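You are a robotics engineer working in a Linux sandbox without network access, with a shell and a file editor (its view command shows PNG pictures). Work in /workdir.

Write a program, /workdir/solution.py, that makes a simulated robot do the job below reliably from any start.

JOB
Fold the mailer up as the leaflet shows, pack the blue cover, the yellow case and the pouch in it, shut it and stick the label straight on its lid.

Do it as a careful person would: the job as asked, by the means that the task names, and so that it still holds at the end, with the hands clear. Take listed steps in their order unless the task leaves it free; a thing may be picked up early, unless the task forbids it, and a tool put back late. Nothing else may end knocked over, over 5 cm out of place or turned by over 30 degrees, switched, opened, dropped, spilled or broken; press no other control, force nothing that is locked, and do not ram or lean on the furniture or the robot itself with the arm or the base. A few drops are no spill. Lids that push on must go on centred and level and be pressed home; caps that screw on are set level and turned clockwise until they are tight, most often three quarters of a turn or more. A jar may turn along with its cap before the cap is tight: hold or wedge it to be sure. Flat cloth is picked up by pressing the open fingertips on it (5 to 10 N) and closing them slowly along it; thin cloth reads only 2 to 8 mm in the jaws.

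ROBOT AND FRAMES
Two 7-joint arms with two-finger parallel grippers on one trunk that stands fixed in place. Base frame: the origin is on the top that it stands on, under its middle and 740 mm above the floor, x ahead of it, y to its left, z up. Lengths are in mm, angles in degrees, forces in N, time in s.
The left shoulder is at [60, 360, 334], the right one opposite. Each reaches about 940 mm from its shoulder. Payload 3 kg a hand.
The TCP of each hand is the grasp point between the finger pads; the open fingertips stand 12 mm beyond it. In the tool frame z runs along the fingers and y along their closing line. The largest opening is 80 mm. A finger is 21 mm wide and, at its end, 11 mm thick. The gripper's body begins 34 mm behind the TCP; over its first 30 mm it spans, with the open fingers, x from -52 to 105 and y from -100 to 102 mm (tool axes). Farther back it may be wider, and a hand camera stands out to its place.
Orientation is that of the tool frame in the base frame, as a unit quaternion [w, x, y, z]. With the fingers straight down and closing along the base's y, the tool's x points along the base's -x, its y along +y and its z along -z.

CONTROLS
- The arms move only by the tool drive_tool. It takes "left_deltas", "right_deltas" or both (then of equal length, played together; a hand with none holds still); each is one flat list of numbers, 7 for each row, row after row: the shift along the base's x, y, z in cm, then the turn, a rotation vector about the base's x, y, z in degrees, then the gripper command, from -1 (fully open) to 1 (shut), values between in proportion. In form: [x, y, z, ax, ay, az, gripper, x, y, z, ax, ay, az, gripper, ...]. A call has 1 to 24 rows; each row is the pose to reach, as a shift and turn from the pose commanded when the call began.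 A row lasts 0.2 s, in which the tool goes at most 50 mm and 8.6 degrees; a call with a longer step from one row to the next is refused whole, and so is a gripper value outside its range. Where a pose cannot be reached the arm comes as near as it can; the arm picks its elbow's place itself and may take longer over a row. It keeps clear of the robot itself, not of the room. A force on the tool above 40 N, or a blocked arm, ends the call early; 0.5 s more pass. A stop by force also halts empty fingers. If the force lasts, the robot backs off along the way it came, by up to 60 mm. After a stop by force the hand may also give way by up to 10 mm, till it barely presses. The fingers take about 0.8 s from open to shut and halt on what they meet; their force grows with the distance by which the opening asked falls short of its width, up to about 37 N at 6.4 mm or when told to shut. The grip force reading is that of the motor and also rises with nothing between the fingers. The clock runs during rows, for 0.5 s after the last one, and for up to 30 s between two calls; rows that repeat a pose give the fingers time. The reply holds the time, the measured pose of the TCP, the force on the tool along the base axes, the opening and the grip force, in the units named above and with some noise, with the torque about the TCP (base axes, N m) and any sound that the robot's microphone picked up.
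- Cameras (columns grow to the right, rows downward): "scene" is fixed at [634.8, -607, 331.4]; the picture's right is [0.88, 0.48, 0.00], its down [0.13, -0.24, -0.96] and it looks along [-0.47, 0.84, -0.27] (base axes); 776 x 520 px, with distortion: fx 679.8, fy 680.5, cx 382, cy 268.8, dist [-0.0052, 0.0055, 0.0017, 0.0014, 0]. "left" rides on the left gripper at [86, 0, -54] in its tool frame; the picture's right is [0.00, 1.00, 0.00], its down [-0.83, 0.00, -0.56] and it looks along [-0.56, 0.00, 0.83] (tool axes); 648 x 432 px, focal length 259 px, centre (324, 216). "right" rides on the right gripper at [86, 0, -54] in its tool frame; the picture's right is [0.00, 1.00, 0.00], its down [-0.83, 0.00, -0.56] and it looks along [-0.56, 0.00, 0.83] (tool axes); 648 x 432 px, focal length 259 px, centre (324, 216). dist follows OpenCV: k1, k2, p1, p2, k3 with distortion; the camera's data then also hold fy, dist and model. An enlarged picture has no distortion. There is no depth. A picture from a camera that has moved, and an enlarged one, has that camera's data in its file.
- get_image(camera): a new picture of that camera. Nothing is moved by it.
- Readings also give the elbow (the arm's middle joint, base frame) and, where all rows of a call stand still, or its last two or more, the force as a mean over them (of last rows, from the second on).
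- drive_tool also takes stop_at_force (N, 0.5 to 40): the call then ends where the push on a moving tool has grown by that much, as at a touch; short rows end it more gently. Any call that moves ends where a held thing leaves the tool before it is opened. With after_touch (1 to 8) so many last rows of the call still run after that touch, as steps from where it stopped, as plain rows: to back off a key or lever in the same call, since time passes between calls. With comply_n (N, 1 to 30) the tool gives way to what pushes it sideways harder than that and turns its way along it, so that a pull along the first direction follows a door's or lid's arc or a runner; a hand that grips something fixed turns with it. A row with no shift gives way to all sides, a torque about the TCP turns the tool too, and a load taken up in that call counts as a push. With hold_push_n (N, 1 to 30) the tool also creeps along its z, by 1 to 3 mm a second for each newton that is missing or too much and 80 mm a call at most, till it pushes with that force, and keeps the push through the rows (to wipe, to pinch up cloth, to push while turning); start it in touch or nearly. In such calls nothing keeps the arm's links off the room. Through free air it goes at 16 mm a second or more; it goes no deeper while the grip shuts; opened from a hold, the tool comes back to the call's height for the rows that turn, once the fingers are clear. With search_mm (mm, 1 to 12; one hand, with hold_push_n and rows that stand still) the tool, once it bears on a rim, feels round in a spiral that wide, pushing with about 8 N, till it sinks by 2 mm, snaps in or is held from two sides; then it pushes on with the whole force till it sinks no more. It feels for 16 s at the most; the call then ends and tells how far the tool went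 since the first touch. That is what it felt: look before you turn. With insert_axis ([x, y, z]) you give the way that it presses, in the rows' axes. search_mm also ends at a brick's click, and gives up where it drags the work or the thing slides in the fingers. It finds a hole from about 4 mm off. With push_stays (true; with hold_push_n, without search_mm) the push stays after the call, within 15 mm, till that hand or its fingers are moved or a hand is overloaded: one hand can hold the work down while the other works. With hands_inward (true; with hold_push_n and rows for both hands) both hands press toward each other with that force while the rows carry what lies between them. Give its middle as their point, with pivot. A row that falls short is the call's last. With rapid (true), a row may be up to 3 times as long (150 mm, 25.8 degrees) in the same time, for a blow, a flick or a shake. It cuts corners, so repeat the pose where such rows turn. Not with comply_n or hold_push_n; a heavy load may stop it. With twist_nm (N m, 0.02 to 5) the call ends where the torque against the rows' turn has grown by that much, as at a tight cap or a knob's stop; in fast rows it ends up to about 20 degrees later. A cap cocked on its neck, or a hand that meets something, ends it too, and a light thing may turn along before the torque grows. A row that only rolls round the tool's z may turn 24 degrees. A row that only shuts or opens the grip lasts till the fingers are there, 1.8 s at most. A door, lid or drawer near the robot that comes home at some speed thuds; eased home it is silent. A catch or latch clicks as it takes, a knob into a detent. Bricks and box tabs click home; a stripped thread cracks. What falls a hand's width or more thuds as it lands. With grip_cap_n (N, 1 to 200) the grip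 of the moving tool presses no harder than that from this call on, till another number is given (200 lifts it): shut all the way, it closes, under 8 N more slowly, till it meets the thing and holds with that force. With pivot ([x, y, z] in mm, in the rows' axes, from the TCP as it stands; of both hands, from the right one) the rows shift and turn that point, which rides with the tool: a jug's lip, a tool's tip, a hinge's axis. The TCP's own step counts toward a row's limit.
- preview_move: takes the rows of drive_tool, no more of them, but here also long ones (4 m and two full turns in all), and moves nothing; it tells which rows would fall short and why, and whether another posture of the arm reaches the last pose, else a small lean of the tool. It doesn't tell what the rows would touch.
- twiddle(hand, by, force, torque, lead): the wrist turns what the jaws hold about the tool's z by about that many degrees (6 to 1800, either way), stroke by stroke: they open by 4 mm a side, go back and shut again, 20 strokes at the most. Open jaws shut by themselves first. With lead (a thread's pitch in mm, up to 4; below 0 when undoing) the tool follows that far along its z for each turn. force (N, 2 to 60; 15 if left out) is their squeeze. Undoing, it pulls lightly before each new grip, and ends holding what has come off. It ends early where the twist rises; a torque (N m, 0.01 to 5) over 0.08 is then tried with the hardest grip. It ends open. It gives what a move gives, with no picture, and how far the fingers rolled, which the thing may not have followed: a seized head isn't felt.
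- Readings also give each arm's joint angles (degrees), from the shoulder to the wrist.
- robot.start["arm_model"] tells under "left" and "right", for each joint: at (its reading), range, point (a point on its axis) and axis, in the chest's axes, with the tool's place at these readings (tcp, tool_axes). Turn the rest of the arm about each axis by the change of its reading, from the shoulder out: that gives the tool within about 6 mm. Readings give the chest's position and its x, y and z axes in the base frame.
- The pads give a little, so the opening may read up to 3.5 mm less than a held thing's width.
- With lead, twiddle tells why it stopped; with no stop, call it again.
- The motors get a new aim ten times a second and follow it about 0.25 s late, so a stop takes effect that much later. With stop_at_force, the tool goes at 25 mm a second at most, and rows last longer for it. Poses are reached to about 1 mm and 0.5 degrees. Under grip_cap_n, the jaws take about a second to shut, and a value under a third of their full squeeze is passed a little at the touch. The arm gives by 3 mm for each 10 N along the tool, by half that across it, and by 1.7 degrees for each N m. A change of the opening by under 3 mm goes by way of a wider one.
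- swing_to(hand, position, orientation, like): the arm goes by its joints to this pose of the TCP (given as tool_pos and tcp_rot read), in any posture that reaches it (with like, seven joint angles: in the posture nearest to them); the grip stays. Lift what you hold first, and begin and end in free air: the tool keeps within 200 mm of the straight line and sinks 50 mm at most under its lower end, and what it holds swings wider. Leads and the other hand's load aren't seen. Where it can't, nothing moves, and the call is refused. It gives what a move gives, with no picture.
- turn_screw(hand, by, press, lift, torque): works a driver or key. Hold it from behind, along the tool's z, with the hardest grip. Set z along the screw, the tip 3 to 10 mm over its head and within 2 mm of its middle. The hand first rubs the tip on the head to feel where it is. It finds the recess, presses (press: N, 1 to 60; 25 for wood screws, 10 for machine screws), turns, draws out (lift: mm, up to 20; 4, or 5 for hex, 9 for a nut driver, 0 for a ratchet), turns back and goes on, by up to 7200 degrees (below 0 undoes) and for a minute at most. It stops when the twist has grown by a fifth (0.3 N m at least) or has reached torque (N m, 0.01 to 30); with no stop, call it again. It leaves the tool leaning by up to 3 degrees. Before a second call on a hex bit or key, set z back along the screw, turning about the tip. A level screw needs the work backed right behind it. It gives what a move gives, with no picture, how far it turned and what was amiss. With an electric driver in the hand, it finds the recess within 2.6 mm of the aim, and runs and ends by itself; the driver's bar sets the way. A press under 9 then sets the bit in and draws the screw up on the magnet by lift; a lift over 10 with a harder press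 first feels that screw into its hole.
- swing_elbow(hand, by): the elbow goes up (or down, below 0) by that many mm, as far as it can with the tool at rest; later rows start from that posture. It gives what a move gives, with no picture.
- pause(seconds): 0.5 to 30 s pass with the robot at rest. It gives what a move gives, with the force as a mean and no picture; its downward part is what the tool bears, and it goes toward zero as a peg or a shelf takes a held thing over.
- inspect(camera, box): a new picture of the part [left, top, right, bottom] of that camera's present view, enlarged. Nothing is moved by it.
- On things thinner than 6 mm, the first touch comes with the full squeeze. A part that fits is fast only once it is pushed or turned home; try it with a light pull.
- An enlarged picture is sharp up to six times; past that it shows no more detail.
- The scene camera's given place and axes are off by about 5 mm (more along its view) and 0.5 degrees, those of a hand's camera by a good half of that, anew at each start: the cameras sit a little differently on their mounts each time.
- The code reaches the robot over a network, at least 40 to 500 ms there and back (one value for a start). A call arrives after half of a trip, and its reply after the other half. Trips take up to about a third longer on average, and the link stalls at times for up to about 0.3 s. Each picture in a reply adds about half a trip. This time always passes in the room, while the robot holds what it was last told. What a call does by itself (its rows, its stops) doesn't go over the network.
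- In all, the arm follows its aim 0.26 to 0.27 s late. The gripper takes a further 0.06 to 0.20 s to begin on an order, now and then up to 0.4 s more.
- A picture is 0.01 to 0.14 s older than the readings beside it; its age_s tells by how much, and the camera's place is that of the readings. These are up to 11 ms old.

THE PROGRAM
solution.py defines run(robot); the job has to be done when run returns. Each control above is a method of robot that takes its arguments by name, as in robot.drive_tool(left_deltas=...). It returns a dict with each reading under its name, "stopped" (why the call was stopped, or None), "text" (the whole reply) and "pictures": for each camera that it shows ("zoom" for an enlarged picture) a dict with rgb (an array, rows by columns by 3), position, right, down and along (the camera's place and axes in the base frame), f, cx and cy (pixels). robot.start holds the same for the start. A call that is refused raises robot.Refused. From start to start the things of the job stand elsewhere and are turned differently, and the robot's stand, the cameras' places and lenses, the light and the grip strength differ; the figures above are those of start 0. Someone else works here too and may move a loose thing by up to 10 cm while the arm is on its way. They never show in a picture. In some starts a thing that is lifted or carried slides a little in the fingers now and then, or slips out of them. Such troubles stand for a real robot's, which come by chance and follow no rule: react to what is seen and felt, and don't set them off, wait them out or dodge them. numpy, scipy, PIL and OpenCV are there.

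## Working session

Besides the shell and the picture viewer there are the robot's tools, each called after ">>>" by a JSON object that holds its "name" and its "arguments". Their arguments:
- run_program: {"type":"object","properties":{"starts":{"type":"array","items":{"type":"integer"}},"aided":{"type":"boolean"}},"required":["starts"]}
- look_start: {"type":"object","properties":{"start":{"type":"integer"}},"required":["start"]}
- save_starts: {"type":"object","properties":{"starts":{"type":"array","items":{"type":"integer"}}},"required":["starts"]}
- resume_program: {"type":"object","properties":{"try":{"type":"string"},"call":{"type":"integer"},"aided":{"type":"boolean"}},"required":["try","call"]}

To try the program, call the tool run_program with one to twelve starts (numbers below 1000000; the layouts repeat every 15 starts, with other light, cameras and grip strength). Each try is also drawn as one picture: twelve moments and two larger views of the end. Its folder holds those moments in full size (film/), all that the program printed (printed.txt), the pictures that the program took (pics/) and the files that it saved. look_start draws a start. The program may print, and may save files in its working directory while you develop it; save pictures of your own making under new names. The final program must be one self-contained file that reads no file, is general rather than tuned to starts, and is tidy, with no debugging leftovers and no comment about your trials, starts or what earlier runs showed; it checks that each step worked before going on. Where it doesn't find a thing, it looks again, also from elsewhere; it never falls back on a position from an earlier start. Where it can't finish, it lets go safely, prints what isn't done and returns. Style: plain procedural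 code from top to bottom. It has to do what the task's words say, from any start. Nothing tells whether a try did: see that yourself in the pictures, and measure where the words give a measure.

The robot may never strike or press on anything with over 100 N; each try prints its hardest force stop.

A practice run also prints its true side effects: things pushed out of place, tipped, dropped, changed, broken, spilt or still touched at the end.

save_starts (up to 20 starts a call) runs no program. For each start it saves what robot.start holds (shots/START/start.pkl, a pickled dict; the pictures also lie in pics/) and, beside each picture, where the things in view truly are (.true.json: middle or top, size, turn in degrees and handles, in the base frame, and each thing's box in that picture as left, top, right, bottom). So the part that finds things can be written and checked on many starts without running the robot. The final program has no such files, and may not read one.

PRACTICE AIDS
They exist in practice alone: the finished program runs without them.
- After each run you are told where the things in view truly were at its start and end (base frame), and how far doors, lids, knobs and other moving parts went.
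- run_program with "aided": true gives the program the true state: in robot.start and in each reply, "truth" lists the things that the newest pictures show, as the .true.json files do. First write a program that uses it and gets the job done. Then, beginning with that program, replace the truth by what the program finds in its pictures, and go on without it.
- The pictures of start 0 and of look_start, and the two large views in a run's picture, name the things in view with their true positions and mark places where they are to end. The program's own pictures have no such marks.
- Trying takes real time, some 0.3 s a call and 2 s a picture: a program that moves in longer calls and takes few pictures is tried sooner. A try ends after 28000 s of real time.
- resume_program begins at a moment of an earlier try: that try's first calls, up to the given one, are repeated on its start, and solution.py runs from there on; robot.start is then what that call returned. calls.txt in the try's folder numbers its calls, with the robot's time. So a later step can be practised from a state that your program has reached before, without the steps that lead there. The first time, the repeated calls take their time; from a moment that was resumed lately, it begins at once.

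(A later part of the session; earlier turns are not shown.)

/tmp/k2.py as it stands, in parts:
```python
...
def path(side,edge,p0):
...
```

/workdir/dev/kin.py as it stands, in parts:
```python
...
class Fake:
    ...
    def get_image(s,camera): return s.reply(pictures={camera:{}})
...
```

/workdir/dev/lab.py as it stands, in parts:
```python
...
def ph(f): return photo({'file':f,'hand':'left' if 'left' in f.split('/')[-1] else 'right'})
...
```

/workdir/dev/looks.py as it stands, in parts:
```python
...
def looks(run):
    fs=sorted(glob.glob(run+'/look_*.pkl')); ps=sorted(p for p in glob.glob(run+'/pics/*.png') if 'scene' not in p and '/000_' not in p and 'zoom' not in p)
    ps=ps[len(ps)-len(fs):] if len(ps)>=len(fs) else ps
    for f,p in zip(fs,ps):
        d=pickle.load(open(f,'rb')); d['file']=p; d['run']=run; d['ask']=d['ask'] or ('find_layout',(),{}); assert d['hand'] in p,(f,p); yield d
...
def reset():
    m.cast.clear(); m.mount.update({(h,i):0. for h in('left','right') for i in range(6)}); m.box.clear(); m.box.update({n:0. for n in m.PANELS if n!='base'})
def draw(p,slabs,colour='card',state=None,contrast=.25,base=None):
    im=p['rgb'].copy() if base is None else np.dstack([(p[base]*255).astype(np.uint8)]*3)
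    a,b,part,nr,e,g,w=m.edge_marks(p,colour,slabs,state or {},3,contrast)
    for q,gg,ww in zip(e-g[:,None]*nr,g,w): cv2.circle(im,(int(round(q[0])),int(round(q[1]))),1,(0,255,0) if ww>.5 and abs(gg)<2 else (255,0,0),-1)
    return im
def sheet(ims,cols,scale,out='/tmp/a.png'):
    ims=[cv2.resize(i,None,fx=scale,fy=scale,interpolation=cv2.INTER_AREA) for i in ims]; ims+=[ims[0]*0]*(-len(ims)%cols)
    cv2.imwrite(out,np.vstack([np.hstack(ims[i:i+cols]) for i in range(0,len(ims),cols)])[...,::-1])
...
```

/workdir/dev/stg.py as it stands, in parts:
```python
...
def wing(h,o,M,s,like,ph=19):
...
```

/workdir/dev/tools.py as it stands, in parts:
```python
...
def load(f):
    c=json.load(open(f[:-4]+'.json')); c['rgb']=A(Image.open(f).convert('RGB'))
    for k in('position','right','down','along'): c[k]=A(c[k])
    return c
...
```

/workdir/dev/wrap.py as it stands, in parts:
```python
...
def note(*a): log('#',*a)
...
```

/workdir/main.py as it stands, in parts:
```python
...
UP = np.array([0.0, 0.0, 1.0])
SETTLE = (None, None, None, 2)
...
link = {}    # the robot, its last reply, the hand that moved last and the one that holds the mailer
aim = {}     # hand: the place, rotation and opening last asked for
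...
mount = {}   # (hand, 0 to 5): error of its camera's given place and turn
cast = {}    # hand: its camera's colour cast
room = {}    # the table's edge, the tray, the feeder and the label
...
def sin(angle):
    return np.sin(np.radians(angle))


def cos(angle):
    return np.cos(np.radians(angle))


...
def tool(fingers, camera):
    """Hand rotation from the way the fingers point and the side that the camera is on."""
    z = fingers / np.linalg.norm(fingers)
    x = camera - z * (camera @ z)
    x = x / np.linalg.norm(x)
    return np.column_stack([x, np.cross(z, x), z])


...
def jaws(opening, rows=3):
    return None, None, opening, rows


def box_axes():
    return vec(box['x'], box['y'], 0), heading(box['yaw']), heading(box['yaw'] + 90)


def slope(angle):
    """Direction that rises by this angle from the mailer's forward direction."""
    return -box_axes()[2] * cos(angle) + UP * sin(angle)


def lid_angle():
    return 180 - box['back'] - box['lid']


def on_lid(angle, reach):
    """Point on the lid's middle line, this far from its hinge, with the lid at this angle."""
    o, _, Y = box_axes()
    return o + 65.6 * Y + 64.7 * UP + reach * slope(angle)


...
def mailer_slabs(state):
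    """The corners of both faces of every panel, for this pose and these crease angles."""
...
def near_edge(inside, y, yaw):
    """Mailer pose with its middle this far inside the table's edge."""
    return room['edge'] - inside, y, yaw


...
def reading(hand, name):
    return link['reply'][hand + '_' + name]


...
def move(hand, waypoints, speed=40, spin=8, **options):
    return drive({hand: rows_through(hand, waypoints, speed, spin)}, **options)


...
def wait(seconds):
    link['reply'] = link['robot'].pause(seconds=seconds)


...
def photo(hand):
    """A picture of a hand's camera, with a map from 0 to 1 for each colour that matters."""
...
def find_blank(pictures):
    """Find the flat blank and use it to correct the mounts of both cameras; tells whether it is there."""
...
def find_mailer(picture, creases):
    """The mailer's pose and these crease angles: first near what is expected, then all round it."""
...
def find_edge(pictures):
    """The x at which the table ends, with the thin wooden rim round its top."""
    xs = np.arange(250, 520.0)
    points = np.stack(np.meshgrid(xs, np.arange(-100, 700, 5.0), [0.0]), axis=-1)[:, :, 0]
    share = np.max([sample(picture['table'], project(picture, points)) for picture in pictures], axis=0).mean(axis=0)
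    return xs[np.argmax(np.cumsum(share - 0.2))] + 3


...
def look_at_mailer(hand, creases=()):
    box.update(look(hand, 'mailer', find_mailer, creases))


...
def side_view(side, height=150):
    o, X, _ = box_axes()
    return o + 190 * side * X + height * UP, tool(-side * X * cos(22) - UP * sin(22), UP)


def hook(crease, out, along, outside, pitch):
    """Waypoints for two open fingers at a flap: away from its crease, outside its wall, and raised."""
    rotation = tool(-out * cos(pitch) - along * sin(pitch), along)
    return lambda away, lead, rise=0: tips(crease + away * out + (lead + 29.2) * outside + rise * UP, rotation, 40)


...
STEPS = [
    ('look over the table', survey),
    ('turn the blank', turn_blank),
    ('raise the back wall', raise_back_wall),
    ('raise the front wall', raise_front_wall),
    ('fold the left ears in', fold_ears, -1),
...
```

View /tmp/a.png

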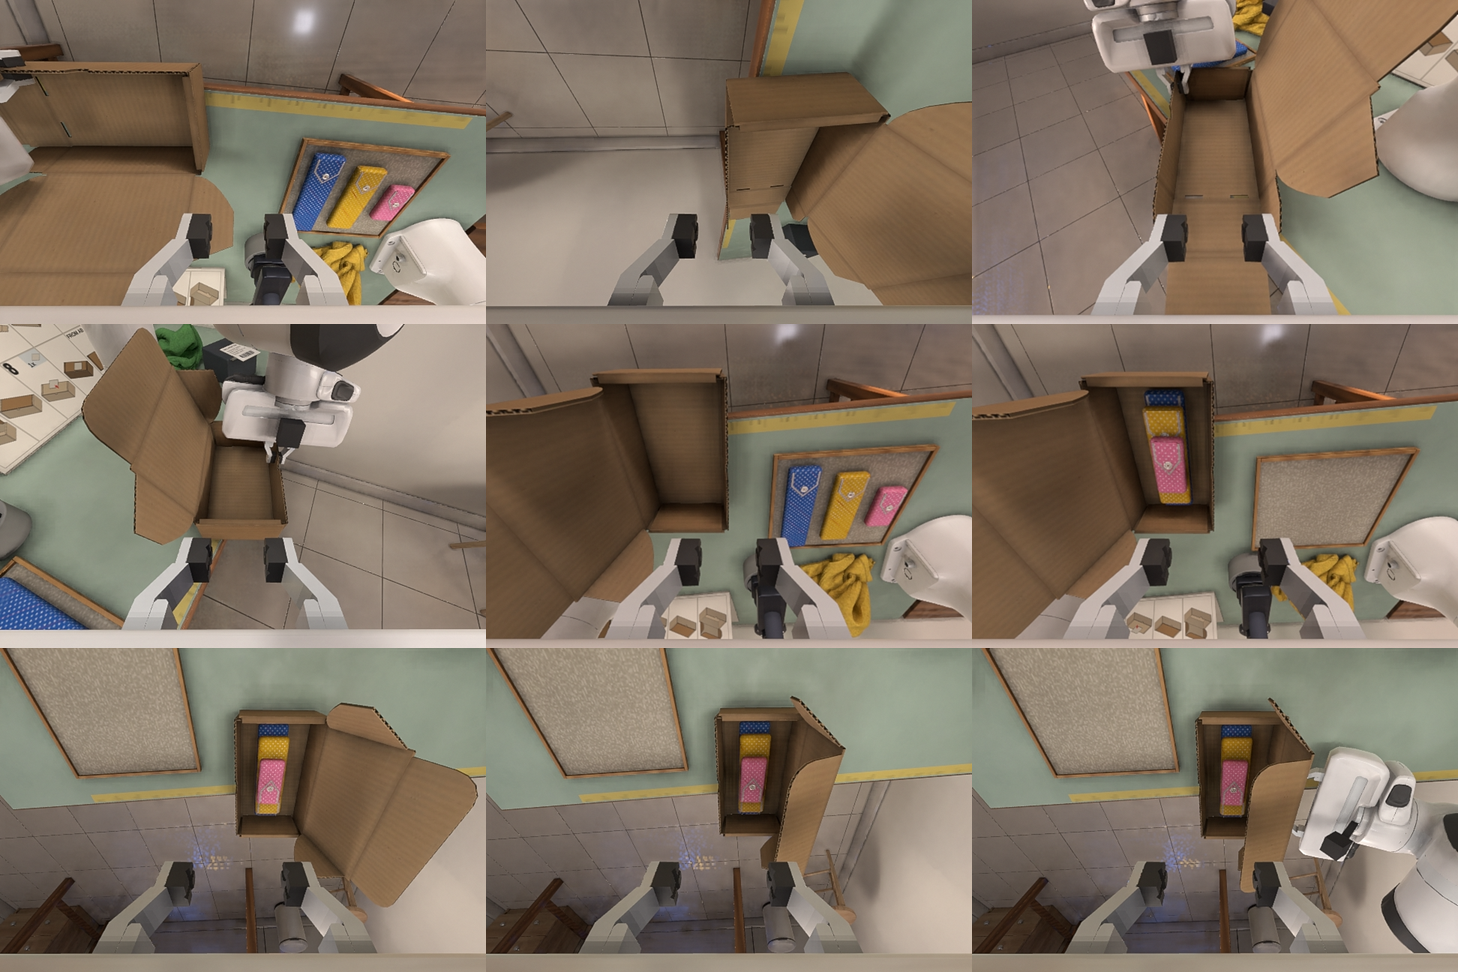

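```bash
cd /workdir; cat > /tmp/d.py <<'E'
import glob,sys
from PIL import Image,ImageDraw
def seq(r):
    P=sorted(p for p in glob.glob(r+'/pics/*.png') if '/000_' not in p and 'scene' not in p)
    return P
A=seq('/workdir/runs/070_start119'); B=seq('/workdir/runs/069_start104')
print([p.split('/')[-1][:5] for p in A]); print([p.split('/')[-1][:5] for p in B])
E
python3 /tmp/d.py
```

```text
['003_l', '006_l', '012_r', '015_r', '017_r', '020_r', '028_r', '034_r', '044_r', '066_r', '071_r', '085_l', '094_r', '112_r', '137_r', '141_r', '150_l', '167_l', '191_l', '196_l', '205_l', '210_l', '218_r', '227_r', '235_l', '237_l', '238_l', '240_l', '243_l', '252_l', '254_l', '259_l', '260_l', '263_l', '264_l', '266_l', '269_l', '278_l', '280_l', '285_l', '286_l', '288_l', '289_l', '292_l', '297_l', '307_l', '309_l', '315_l', '316_l', '321_r', '334_r', '336_r', '345_r', '353_r', '362_r']
['003_l', '006_l', '012_r', '015_r', '017_r', '020_r', '027_r', '033_r', '043_r', '064_r', '069_r', '083_l', '093_r', '111_r', '136_r', '141_r', '149_l', '165_l', '188_l', '192_l', '201_l', '207_l', '214_r', '223_r', '231_l', '233_l', '234_l', '236_l', '239_l', '248_l', '250_l', '255_l', '256_l', '258_l', '259_l', '262_l', '265_l', '273_l', '275_l', '281_l', '282_l', '284_l', '285_l', '287_l', '292_l', '303_l', '305_l', '310_l', '311_l', '316_r', '329_r', '332_r', '347_r', '352_l', '354_l', '360_l', '363_l', '373_l', '374_l', '401_l', '406_l', '407_l']
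```

```bash
cd /workdir; cat > /tmp/d.py <<'E'
from PIL import Image,ImageDraw
A='/workdir/runs/070_start119/pics/%s.png'; B='/workdir/runs/069_start104/pics/%s.png'
pairs=[('218_right','214_right',(100,0,440,330)),('227_right','223_right',(100,0,440,330)),('235_left','231_left',(60,60,400,390)),('334_right','329_right',(240,20,580,350))]
W=Image.new('RGB',(4*390,2*380))
for k,(a,b,box) in enumerate(pairs):
    for j,f in enumerate((A%a,B%b)):
        W.paste(Image.open(f).convert('RGB').crop(box).resize((390,380),Image.LANCZOS),(k*390,j*380))
W.save('/tmp/a.png')
E
python3 /tmp/d.py
```

```text
(no output)
```

View /tmp/a.png

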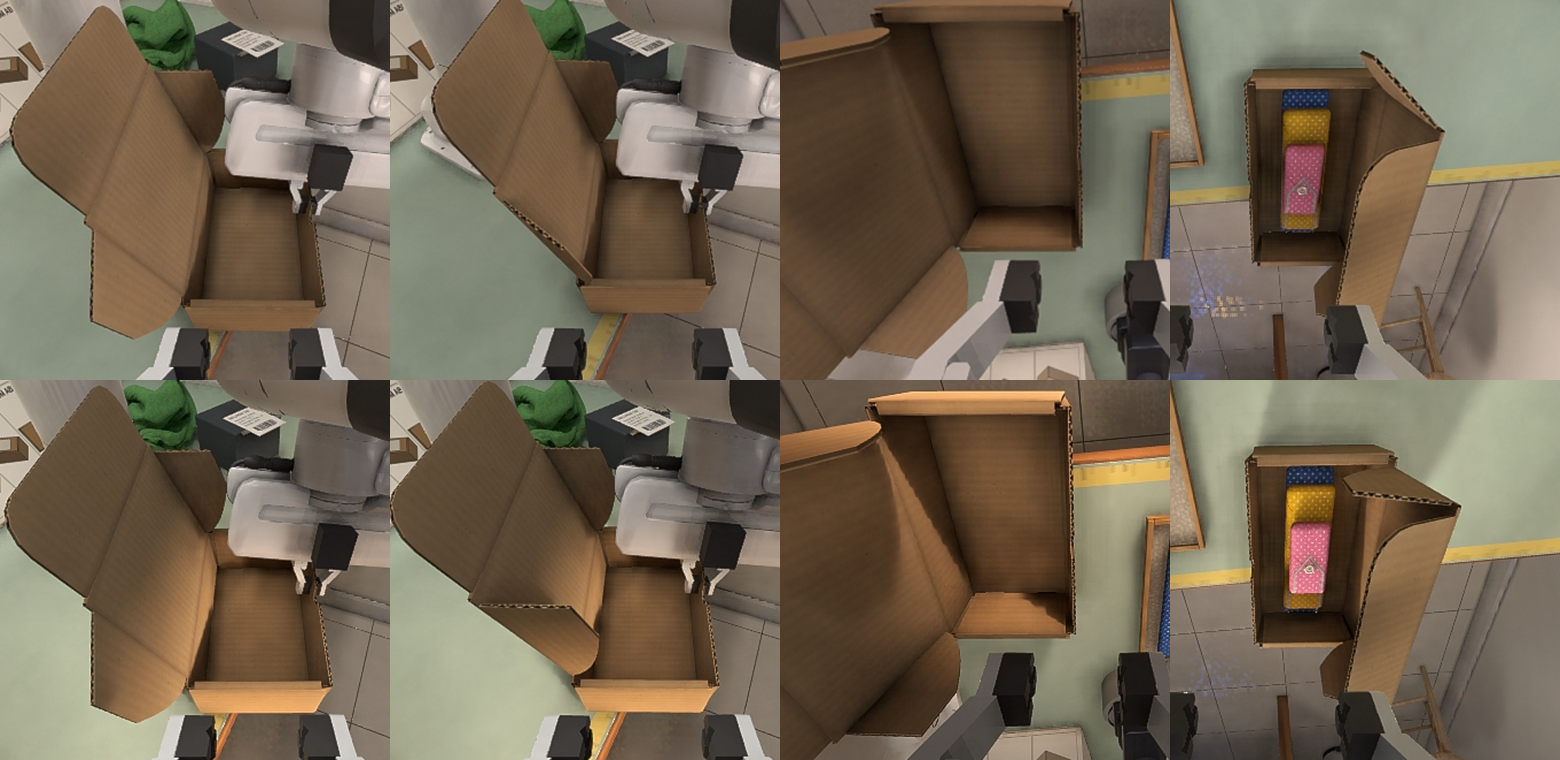

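```bash
cd /workdir; cat > dev/wing.py <<'E'
import sys,glob,os,numpy as np
sys.path.insert(0,'/workdir/dev'); from looks import *
from lab import ph
def prep(run):
    ps=sorted(p for p in glob.glob(run+'/pics/*.png') if '/000_' not in p and 'scene' not in p)
    f=run+'/calib2.pkl'
    if not os.path.exists(f):
        reset(); P=[ph(q) for q in ps[:5]]; m.find_blank([P[0],P[2],P[1],P[3],P[4]]); pickle.dump((dict(m.mount),dict(m.cast),m.find_edge([P[0],P[2]])),open(f,'wb'))
    reset(); a,b,e=pickle.load(open(f,'rb')); m.mount.update(a); m.cast.update(b); m.room['edge']=e
    return ps
def walls():
    m.box.update({n:90. for n in m.PANELS if n!='base'}); m.box.update({'front':84,'back':84,'lid':-14,'tuck':0,'left wing':0})
    for s in('left','right'): m.box.update({s+' rim':85,s+' lining':95})
if __name__=='__main__':
    ims=[]
    for run,ns in(('070_start119',(218,227)),('069_start104',(214,223))):
        run='/workdir/runs/'+run; prep(run); walls(); m.box.update(zip(('x','y','yaw'),m.near_edge(15,250,112)))
        for n in ns:
            p=ph(run+'/pics/%03d_right.png'%n); r=m.find_mailer(p,['lid','left wing']); print(n,{k:round(v,1) for k,v in r.items()}); m.box.update(r)
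            ims.append(draw(p,m.mailer_slabs(m.box))); m.box['left wing']=90
    sheet(ims,2,1)
E
python3 dev/wing.py
```

```text
218 {'x': np.float64(333.4), 'y': np.float64(248.4), 'yaw': np.float64(112.0), 'lid': np.float64(-13.5), 'left wing': np.float64(0.5)}
227 {'x': np.float64(327.5), 'y': np.float64(264.3), 'yaw': np.float64(111.7), 'lid': np.float64(-12.0), 'left wing': np.float64(90.1)}
214 {'x': np.float64(335.0), 'y': np.float64(248.5), 'yaw': np.float64(112.2), 'lid': np.float64(-13.7), 'left wing': np.float64(0.8)}
223 {'x': np.float64(334.7), 'y': np.float64(250.6), 'yaw': np.float64(112.0), 'lid': np.float64(-15.2), 'left wing': np.float64(90.1)}
```

View /tmp/a.png

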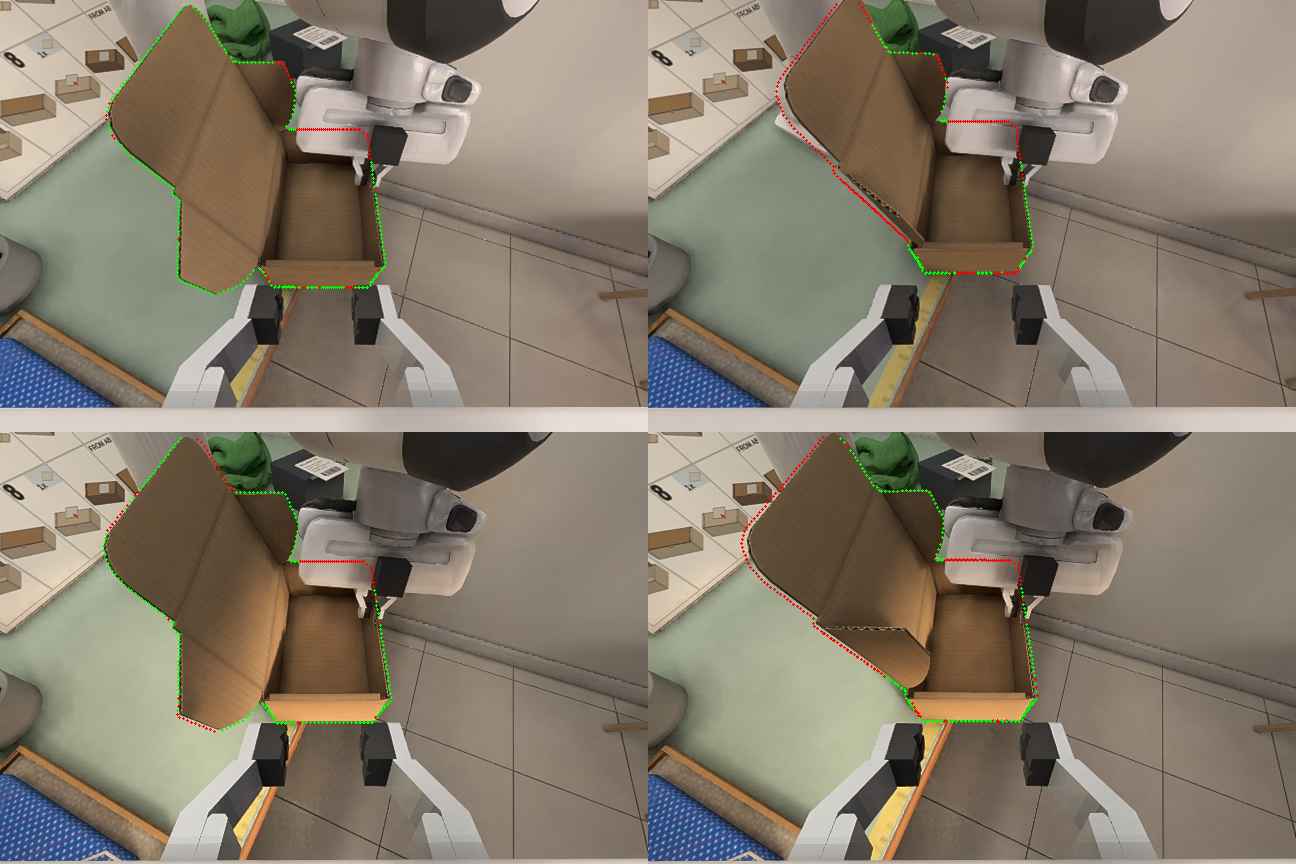

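```bash
cd /workdir
cat > solution.py <<'E'
import sys,pickle; sys.path.insert(0,'/workdir/dev'); import wrap
import numpy as np
def setup(m):
    a,b,e=pickle.load(open('/workdir/runs/070_start119/calib2.pkl','rb')); m.mount.update(a); m.cast.update(b)
    m.room.update(edge=e,tray=(177,-130,89),label=(182,613,-22),feeder=(147,627,-22))
    m.box.update({n:90. for n in m.PANELS if n!='base'}); m.box.update({'front':84,'back':84,'lid':-13.5,'tuck':0,'left wing':0,'x':333.4,'y':248.4,'yaw':112})
    for s in('left','right'): m.box.update({s+' rim':85,s+' lining':95})
    m.aim['left']=(*m.aim['left'][:2],0); m.link['holder']='left'
    def probe():
        side=-1; hand='right'; move=m.move; SETTLE=m.SETTLE; jaws=m.jaws
        wrap.note('grip',m.reading('left','gripper_force'),m.reading('left','width'),m.reading('left','wrist_force'))
        m.look_at_mailer(hand,['lid','left wing'])
        out = side * m.box_axes()[1]
        at = m.hook(m.on_lid(m.lid_angle(), 48) + 98 * out, out, m.slope(m.lid_angle()), m.slope(m.lid_angle() + 90), 10)
        def look(): m.link['robot'].get_image(camera='right'); wrap.note('left',m.reading('left','tool_pos'),m.reading('left','gripper_force'),m.reading('left','width'),m.reading('left','wrist_force'))
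        move(hand, [at(100, 20, 40)]); look()
        move(hand, [at(75, 20), at(40, 20), SETTLE], speed=20); look()
        for w in [at(40, -12), at(35, -28), at(22, -40), at(0, -38), at(-20, -35)]: move(hand,[w], speed=8); look()
        move(hand, [jaws(12, 4)]); look()
        m.wait(6)
        move(hand, [jaws(40), at(20, -35), at(75, -35, 30)], speed=15)
        move(hand, [m.side_view(side, 210)]); look()
    m.STEPS[:]=[('probe',probe)]
def run(robot): wrap.go(robot,extra=setup)
E
```

```text
(no output)
```

>>> {"name": "resume_program", "arguments": {"try": "070_start119", "call": 178, "aided": true}}

```text
start 119: the program ran to its end; ended at 545 s after 31 calls; force stops 0; side effects: order box front is still touched; picture: runs/071_start119/film.png
truly, at the start (base frame, mm): mailer middle [244.0, 265.0, 2.0], turned 83.0 degrees; blue cover middle [178.0, -57.0, 14.0], turned -1.0 degrees; mailer inside top [240.0, 265.0, 3.0], turned 83.0 degrees; yellow case middle [176.0, -134.0, 14.0], turned -1.0 degrees; pouch middle [175.0, -207.0, 14.0], turned -1.0 degrees; label middle [182.0, 613.0, 75.0], turned 68.0 degrees; mailer right front ear middle [348.0, 384.0, 2.0], turned to -0.0 degrees (shut 90.0, open 0.0); mailer right inner wall middle [269.0, 472.0, 2.0], turned to 0.0 degrees (shut 90.0, open 0.0); mailer right wall top middle [265.0, 438.0, 2.0], turned to 0.0 degrees (shut 90.0, open 0.0); mailer right outer wall middle [261.0, 404.0, 2.0], turned to -0.0 degrees (shut 90.0, open 0.0); mailer left front ear middle [317.0, 124.0, 2.0], turned to -0.0 degrees (shut 90.0, open 0.0); mailer front wall middle [334.0, 254.0, 2.0], turned to -0.0 degrees (shut 90.0, open 0.0); mailer right back ear middle [171.0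, 406.0, 2.0], turned to 0.0 degrees (shut 90.0, open 0.0); label feeder middle [147.0, 627.0, 38.0], turned 68.0 degrees; mailer left inner wall middle [219.0, 57.0, 2.0], turned to 0.0 degrees (shut 90.0, open 0.0); mailer left wall top middle [223.0, 91.0, 2.0], turned to 0.0 degrees (shut 90.0, open 0.0)
truly, at the end (base frame, mm): mailer middle [333.0, 250.0, 2.0], turned 112.0 degrees; blue cover middle [178.0, -57.0, 14.0], turned -1.0 degrees; mailer inside top [329.0, 248.0, 4.0], turned 112.0 degrees; yellow case middle [176.0, -134.0, 14.0], turned -1.0 degrees; pouch middle [175.0, -207.0, 14.0], turned -1.0 degrees; label middle [182.0, 613.0, 75.0], turned 68.0 degrees; mailer front wall middle [391.0, 272.0, 31.0], turned to 84.6 degrees (shut 90.0, open 0.0); mailer right front ear middle [328.0, 361.0, 35.0], turned to 89.5 degrees (shut 90.0, open 0.0); mailer right inner wall middle [297.0, 344.0, 35.0], turned to 91.6 degrees (shut 90.0, open 0.0); mailer right wall top middle [296.0, 348.0, 66.0], turned to 87.7 degrees (shut 90.0, open 0.0); mailer right outer wall middle [294.0, 351.0, 35.0], turned to 89.5 degrees (shut 90.0, open 0.0); mailer right back ear middle [262.0, 334.0, 37.0], turned to 89.5 degrees (shut 90.0, open 0.0); mailer back wall middle [276.0, 227.0, 35.0], turned to 84.7 degrees (shut 90.0, open 0.0); mailer left front ear middle [406.0, 165.0, 32.0], turned to 89.5 degrees (shut 90.0, open 0.0); mailer left lid wing middle [312.0, 136.0, 128.0], turned to 91.1 degrees (shut 90.0, open 0.0); mailer left inner wall middle [371.0, 155.0, 34.0], turned to 97.7 degrees (shut 90.0, open 0.0)
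truly, parts that move: mailer right front ear turns from 90 (shut) to 0 (open) degrees: -0 at the start, -0 to 143.4 on the way, 89.5 at the end; mailer right inner wall turns from 90 (shut) to 0 (open) degrees: 0 at the start, 0 to 109.8 on the way, 91.6 at the end; mailer right wall top turns from 90 (shut) to 0 (open) degrees: 0 at the start, 0 to 89.3 on the way, 87.7 at the end; mailer right outer wall turns from 90 (shut) to 0 (open) degrees: -0 at the start, -0.1 to 90.4 on the way, 89.5 at the end; mailer left front ear turns from 90 (shut) to 0 (open) degrees: -0 at the start, -0.1 to 147.1 on the way, 89.5 at the end; mailer front wall turns from 90 (shut) to 0 (open) degrees: -0 at the start, -0.1 to 89.6 on the way, 84.6 at the end; mailer right back ear turns from 90 (shut) to 0 (open) degrees: 0 at the start, -8.6 to 134.1 on the way, 89.5 at the end; mailer left inner wall turns from 90 (shut) to 0 (open) degrees: 0 at the start, 0 to 122.2 on the way, 97.7 at the end
ALL DONE
```

```bash
cd /workdir; cp main.py solution.py; cut -c1-230 runs/071_start119/log.txt | sed -E 's/ (lfe|lbe|rfe|rbe|lw|lr|ll|rw|rr|rl)[0-9]+//g'; echo; grep -h 'fold_wing' runs/068_start44/log.txt | cut -c1-200 | sed -E 's/ (lfe|lbe|rfe|rbe|lw|lr|ll|rw|rr|rl)[0-9]+//g'
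```

```text
# grip 19.5 2.5 [1.1, -1.0, 11.3]
[1] look right attempt:1296   M334,248,112 tilt1 f84 b84
#   seen 2.0s mailer x333.3(-0.7) y247.8(-0.2) yaw112.3(+0.3) l-13.1(?) lwg0.8(-0.3)
[3 t507] attempt:1296 |l F0,-0,10 |R 292,5,137 F-1,1,0 w39.6   M334,248,112 tilt1 f84 b84 
[4] look right attempt:1296   M334,249,112 tilt1 f84 b84
# left [382.2, 301.8, 49.4] 20.2 2.5 [0.4, -0.2, 9.9]
[6 t511] attempt:1296 |l F1,-1,10 |R 272,60,94 F-0,0,0 w39.6   M334,249,112 tilt1 f84 b84 
[7] look right attempt:1296   M334,249,112 tilt1 f84 b84
# left [382.2, 301.9, 49.4] 19.7 2.5 [0.7, -0.9, 9.7]
[9 t514] attempt:1296 |l F2,-1,10 |R 299,72,106 F-1,0,-1 w39.2   M334,249,112 tilt2 f84 b84 lwg10 
[10] look right attempt:1296   M334,249,112 tilt2 f84 b84 lwg10
# left [382.7, 302.1, 49.2] 20.2 2.9 [2.4, -0.7, 9.9]
[12 t517] attempt:1296 |l F3,0,8 |R 311,82,112 F-1,-2,-2 w39.6   M334,249,112 tilt2 f84 b84 lwg28 
[13] look right attempt:1296   M334,249,112 tilt2 f84 b84 lwg28
# left [382.6, 302.4, 49.6] 19.9 2.9 [2.7, 0.4, 8.2]
[15 t520] attempt:1296 |l F0,1,7 |R 317,98,116 F-0,-2,-2 w39.4   M333,249,112 tilt3 f85 b84 lwg54 
[16] look right attempt:1296   M333,249,112 tilt3 f85 lwg55
# left [382.1, 302.4, 49.6] 20.1 2.9 [0.3, 0.8, 7.2]
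[18 t523] attempt:1296 |l F-2,0,8 |R 307,118,116 F1,-3,2 w40.3   M332,249,111 tilt2 f84 lwg90 
[19] look right attempt:1296   M332,250,111 tilt2 f84 lwg89
# left [381.2, 302.3, 49.1] 19.9 2.8 [-2.5, 0.0, 8.4]
[21 t526] attempt:1296 |l F-2,1,8 |R 297,136,114 F1,-2,1 w39.9   M332,250,111 tilt2 f84 l-13 lwg133 
[22] look right attempt:1296   M332,250,111 tilt2 f84 l-13 lwg133
# left [381.4, 302.5, 49.1] 20.1 2.8 [-2.4, 0.7, 7.9]
[24 t530] attempt:1296 |l F-2,1,8 |R 296,137,115 F1,-0,0 w13.0   M333,250,111 tilt2 f84 l-15 lwg152 
[25] look right attempt:1296   M333,250,111 tilt2 f84 l-15 lwg152
# left [381.7, 302.6, 49.1] 20.4 2.8 [-1.1, 1.3, 8.8]
[27 t538] attempt:1296 pause |l F-1,1,8   M333,250,111 tilt2 f84 l-15 lwg153 
[28 t542] attempt:1296 |l F-0,1,8 |R 333,48,144 F1,-1,-1 w39.9   M333,250,111 tilt2 f84 b84 lwg91 
[29 t543] attempt:1296 |l F-1,0,6 |R 406,71,211 F0,-1,0 w39.9   M333,250,111 tilt2 f84 b84 lwg91 
[30] look right attempt:1296   M333,250,112 tilt2 f84 b84 lwg91
# left [382.0, 302.2, 49.1] 19.9 2.8 [-1.1, 0.5, 6.1]
# done probe from 0 t543 M333,250,112 tilt2 f84 b84 lwg91 

[174 t442] fold_wing:947 |R 306,42,47 F0,-4,13 w2.7   M311,143,48 f83 b85 
[175 t443] fold_wing:947 |R 306,42,47 F-3,-2,8 w2.7   M311,143,48 f83 b85 
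[176 t446] fold_wing:948 swing |L 436,281,210 F0,0,-0 w29.6 q26,19,-36,126,43,104,17   M311,143,48 f83 b85 
[177] look left fold_wing:949   M311,143,48 f83 b85
[179 t450] fold_wing:952 |L 356,385,136 F0,-0,-0 w39.6 |r F-0,-2,9   M311,143,48 f83 b85 
[180 t453] fold_wing:953 |L 316,340,97 F0,-0,-0 w39.6   M311,143,48 f83 
[181 t457] fold_wing:954 |L 314,263,115 F2,2,-0 w39.6 |r F-3,-2,3   M308,144,49 f83 l-13 rwg125 
[182 t459] fold_wing:955 |L 314,262,115 F1,2,0 w12.4 |r F-2,-3,4   M310,143,49 f83 l-13 rwg153 
[183 t466] fold_wing:956 pause |r F-1,-3,3   M310,144,49 f83 l-13 rwg154 
[184 t470] fold_wing:957 |L 377,331,144 F0,-1,0 w40.2 |r F-1,-0,5   M311,144,48 f83 b85 rwg91 
[185 t471] fold_wing:958 |L 439,286,210 F-1,1,0 w40.2   M311,144,48 f83 b85 rwg91 
[186] look left fold_wing:960   M311,144,48 f83 b85 rwg91
# done fold_wing1 from 172 t471 M311,144,48 f83 b85 rwg91 
[198 t501] fold_wing:947 |L 382,302,49 F-2,1,7 w2.6   M334,249,112 tilt1 f83 b85 
[199 t504] fold_wing:948 swing |l F-0,1,8 |R 404,74,210 F-0,-1,-0 w29.9 q37,14,-1,132,89,64,38   M334,248,112 tilt1 f83 b85 
[200] look right fold_wing:949   M334,248,112 tilt1 f83 b85
[202 t508] fold_wing:952 |l F-1,2,7 |R 294,7,135 F1,-0,0 w39.3   M334,248,112 tilt1 f83 b85 
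[203 t510] fold_wing:953 |l F-0,1,7 |R 270,63,96 F0,0,-0 w39.3   M334,248,112 tilt1 f83 b85 
[204 t514] fold_wing:954 |l F-2,0,9 |R 297,137,114 F1,-2,0 w39.3   M333,249,111 tilt1 f84 l-14 lwg133 
[205 t517] fold_wing:955 |l F0,1,9 |R 297,136,115 F0,-1,-0 w12.1   M334,249,112 tilt1 f84 l-16 lwg156 
[206 t524] fold_wing:956 pause |l F0,1,9   M334,249,112 tilt1 f84 l-16 lwg156 
[207 t527] fold_wing:957 |l F0,1,9 |R 332,49,143 F1,0,0 w39.8   M334,249,112 tilt1 f84 b85 lwg88 
[208 t528] fold_wing:958 |l F1,0,8 |R 405,73,212 F0,-0,-1 w39.8   M334,249,112 tilt1 f84 b85 lwg88 
[209] look right fold_wing:960   M334,249,112 tilt1 f84 b85 lwg88
# done fold_wing-1 from 187 t528 M334,249,112 tilt1 f84 b85 lwg88 
```

```bash
cd /workdir; cat > solution.py <<'E'
import sys,pickle; sys.path.insert(0,'/workdir/dev'); import wrap
import numpy as np
def setup(m):
    a,b,e=pickle.load(open('/workdir/runs/070_start119/calib2.pkl','rb')); m.mount.update(a); m.cast.update(b)
    m.room.update(edge=e,tray=(177,-130,89),label=(182,613,-22),feeder=(147,627,-22))
    m.box.update({n:90. for n in m.PANELS if n!='base'}); m.box.update({'front':84,'back':84,'lid':-13.5,'tuck':0,'left wing':0,'x':333.4,'y':248.4,'yaw':112})
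    for s in('left','right'): m.box.update({s+' rim':85,s+' lining':95})
    m.aim['left']=(*m.aim['left'][:2],0); m.link['holder']='left'
    def probe():
        side=-1; hand='right'; move=m.move; SETTLE=m.SETTLE; jaws=m.jaws; UP=m.UP
        def view(x,y):
            o,X,Y=m.box_axes()
            return o+x*side*X+y*Y+245*UP, m.tool(-side*X*m.cos(55)-UP*m.sin(55),UP)
        for end,w in [((0,-38),40),((-12,-36),40),((-20,-35),40),((-20,-35),12)]:
            m.look_at_mailer(hand,['lid','left wing'])
            out = side * m.box_axes()[1]
            at = m.hook(m.on_lid(m.lid_angle(), 48) + 98 * out, out, m.slope(m.lid_angle()), m.slope(m.lid_angle() + 90), 10)
            move(hand, [at(100, 20, 40)])
            move(hand, [at(75, 20), at(40, 20), SETTLE], speed=20)
            move(hand,[at(40, -12), at(35, -28), at(22, -40), at(0, -38), at(*end)], speed=8)
            move(hand, [jaws(w, 4)])
            m.wait(6)
            move(hand, [jaws(40), at(20, -35), at(75, -35, 30)], speed=15)
            move(hand, [m.side_view(side, 210)])
            for x,y in((140,-10),(115,-10)):
                move(hand,[view(x,y)]); m.box['left wing']=90; m.find_mailer(m.photo(hand),['lid','left wing'])
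            move(hand, [m.side_view(side, 210)])
    m.STEPS[:]=[('probe',probe)]
def run(robot): wrap.go(robot,extra=setup)
E
```

```text
(no output)
```

>>> {"name": "resume_program", "arguments": {"try": "070_start119", "call": 178, "aided": true}}

```text
start 119: the program ran to its end; ended at 668 s after 64 calls; force stops 0; side effects: order box front is still touched; picture: runs/072_start119/film.png
truly, at the start (base frame, mm): mailer middle [244.0, 265.0, 2.0], turned 83.0 degrees; blue cover middle [178.0, -57.0, 14.0], turned -1.0 degrees; mailer inside top [240.0, 265.0, 3.0], turned 83.0 degrees; yellow case middle [176.0, -134.0, 14.0], turned -1.0 degrees; pouch middle [175.0, -207.0, 14.0], turned -1.0 degrees; label middle [182.0, 613.0, 75.0], turned 68.0 degrees; mailer right front ear middle [348.0, 384.0, 2.0], turned to -0.0 degrees (shut 90.0, open 0.0); mailer right inner wall middle [269.0, 472.0, 2.0], turned to 0.0 degrees (shut 90.0, open 0.0); mailer right wall top middle [265.0, 438.0, 2.0], turned to 0.0 degrees (shut 90.0, open 0.0); mailer right outer wall middle [261.0, 404.0, 2.0], turned to -0.0 degrees (shut 90.0, open 0.0); mailer left front ear middle [317.0, 124.0, 2.0], turned to -0.0 degrees (shut 90.0, open 0.0); mailer front wall middle [334.0, 254.0, 2.0], turned to -0.0 degrees (shut 90.0, open 0.0); mailer right back ear middle [171.0, 406.0, 2.0], turned to 0.0 degrees (shut 90.0, open 0.0); label feeder middle [147.0, 627.0, 38.0], turned 68.0 degrees; mailer left inner wall middle [219.0, 57.0, 2.0], turned to 0.0 degrees (shut 90.0, open 0.0); mailer left wall top middle [223.0, 91.0, 2.0], turned to 0.0 degrees (shut 90.0, open 0.0)
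truly, at the end (base frame, mm): mailer middle [333.0, 250.0, 2.0], turned 112.0 degrees; blue cover middle [178.0, -57.0, 14.0], turned -1.0 degrees; mailer inside top [329.0, 248.0, 4.0], turned 112.0 degrees; yellow case middle [176.0, -134.0, 14.0], turned -1.0 degrees; pouch middle [175.0, -207.0, 14.0], turned -1.0 degrees; label middle [182.0, 613.0, 75.0], turned 68.0 degrees; mailer front wall middle [391.0, 273.0, 32.0], turned to 84.5 degrees (shut 90.0, open 0.0); mailer right front ear middle [328.0, 361.0, 35.0], turned to 89.5 degrees (shut 90.0, open 0.0); mailer right inner wall middle [296.0, 344.0, 35.0], turned to 91.8 degrees (shut 90.0, open 0.0); mailer right wall top middle [296.0, 348.0, 66.0], turned to 87.6 degrees (shut 90.0, open 0.0); mailer right outer wall middle [294.0, 351.0, 35.0], turned to 89.5 degrees (shut 90.0, open 0.0); mailer right back ear middle [262.0, 334.0, 37.0], turned to 89.5 degrees (shut 90.0, open 0.0); mailer back wall middle [276.0, 227.0, 35.0], turned to 84.3 degrees (shut 90.0, open 0.0); mailer left lid wing middle [311.0, 136.0, 128.0], turned to 91.2 degrees (shut 90.0, open 0.0); mailer left front ear middle [406.0, 165.0, 33.0], turned to 89.5 degrees (shut 90.0, open 0.0); mailer left inner wall middle [371.0, 155.0, 34.0], turned to 97.9 degrees (shut 90.0, open 0.0)
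truly, parts that move: mailer right front ear turns from 90 (shut) to 0 (open) degrees: -0 at the start, -0 to 89.5 on the way, 89.5 at the end; mailer right inner wall turns from 90 (shut) to 0 (open) degrees: 0 at the start, 0 to 91.8 on the way, 91.8 at the end; mailer right wall top turns from 90 (shut) to 0 (open) degrees: 0 at the start, 0 to 87.8 on the way, 87.6 at the end; mailer right outer wall turns from 90 (shut) to 0 (open) degrees: -0 at the start, -0 to 89.5 on the way, 89.5 at the end; mailer left front ear turns from 90 (shut) to 0 (open) degrees: -0 at the start, -0 to 89.5 on the way, 89.5 at the end; mailer front wall turns from 90 (shut) to 0 (open) degrees: -0 at the start, -0 to 84.7 on the way, 84.5 at the end; mailer right back ear turns from 90 (shut) to 0 (open) degrees: 0 at the start, 0 to 89.5 on the way, 89.5 at the end; mailer left inner wall turns from 90 (shut) to 0 (open) degrees: 0 at the start, 0 to 97.9 on the way, 97.9 at the end
ALL DONE
```

```bash
cd /workdir; cp main.py solution.py; grep -E '^#|!|look' runs/072_start119/log.txt | cut -c1-200 | sed -E 's/ (lfe|lbe|rfe|rbe|lw|lr|ll|rw|rr|rl)[0-9]+//g'; cat > /tmp/d.py <<'E'
import sys; sys.path.insert(0,'/workdir/dev'); from looks import *
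L=list(looks('/workdir/runs/072_start119')); ims=[]
for k,d in enumerate(L):
    if k%3==0: continue
    setup(d); p=photo(d); m.box.update(d['found']); ims.append(draw(p,m.mailer_slabs(m.box))[:,120:520])
sheet(ims[0::2]+ims[1::2],4,1)
E
python3 /tmp/d.py
```

```text
[1] look right attempt:1296   M334,248,112 tilt1 f84 b84
#   seen 1.3s mailer x333.4(-0.6) y247.7(-0.3) yaw112.2(+0.2) l-13.0(?) lwg0.9(-0.2)
[11] look right attempt:1296   M333,250,112 tilt2 f84 b84 lwg51
#   seen 6.2s mailer x333.1(+0.1) y248.2(-1.8) yaw112.0(-0.0) l-11.1(?) lwg52.5(+0.8)
[14] look right attempt:1296   M333,250,112 tilt2 f84 b84 lwg51
#   seen 6.2s mailer x332.5(-0.5) y248.2(-1.8) yaw112.2(+0.2) l-10.0(?) lwg52.5(+0.8)
[17] look right attempt:1296   M333,250,112 tilt2 f84 b84 lwg51
#  OFF [17]  seen 1.3s mailer x333.1(+0.1) y248.9(-1.1) yaw111.7(-0.3) l-12.7(?) lwg90.1(+38.4)
[27] look right attempt:1296   M333,250,112 tilt2 f84 b84 lwg69
#   seen 5.1s mailer x332.8(-0.2) y248.5(-1.5) yaw111.9(-0.1) l-13.1(?) lwg70.1(+0.9)
[30] look right attempt:1296   M333,250,112 tilt2 f84 b84 lwg69
#   seen 5.8s mailer x332.7(-0.3) y248.2(-1.8) yaw112.1(+0.1) l-12.8(?) lwg69.8(+0.6)
[33] look right attempt:1296   M333,250,112 tilt2 f84 b84 lwg69
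#  OFF [33]  seen 1.2s mailer x333.1(+0.1) y249.0(-1.0) yaw111.5(-0.5) l-14.8(?) lwg90.1(+20.9)
[43] look right attempt:1296   M333,250,111 tilt2 f84 b84 lwg78
#   seen 5.2s mailer x332.6(-0.4) y248.4(-1.6) yaw111.7(+0.7) l-13.2(?) lwg79.8(+1.0)
[46] look right attempt:1296   M333,250,112 tilt2 f84 b84 lwg78
#   seen 1.7s mailer x332.8(-0.2) y248.7(-1.3) yaw112.0(+0.0) l-13.7(?) lwg79.5(+0.7)
[49] look right attempt:1296   M333,250,112 tilt2 f84 b84 lwg78
#  OFF [49]  seen 1.4s mailer x333.1(+0.1) y249.1(-0.9) yaw111.4(-0.6) l-15.0(?) lwg90.1(+11.3)
[59] look right attempt:1296   M333,250,111 tilt2 f84 b84 lwg91
#   seen 1.2s mailer x332.8(-0.2) y248.5(-1.5) yaw111.7(+0.7) l-14.1(?) lwg90.0(-1.3)
[62] look right attempt:1296   M333,250,112 tilt2 f84 b84 lwg91
#   seen 1.4s mailer x332.8(-0.2) y248.7(-1.3) yaw111.9(-0.1) l-13.9(?) lwg91.7(+0.5)
# done probe from 0 t668 M333,250,112 tilt2 f84 b84 lwg91 
```

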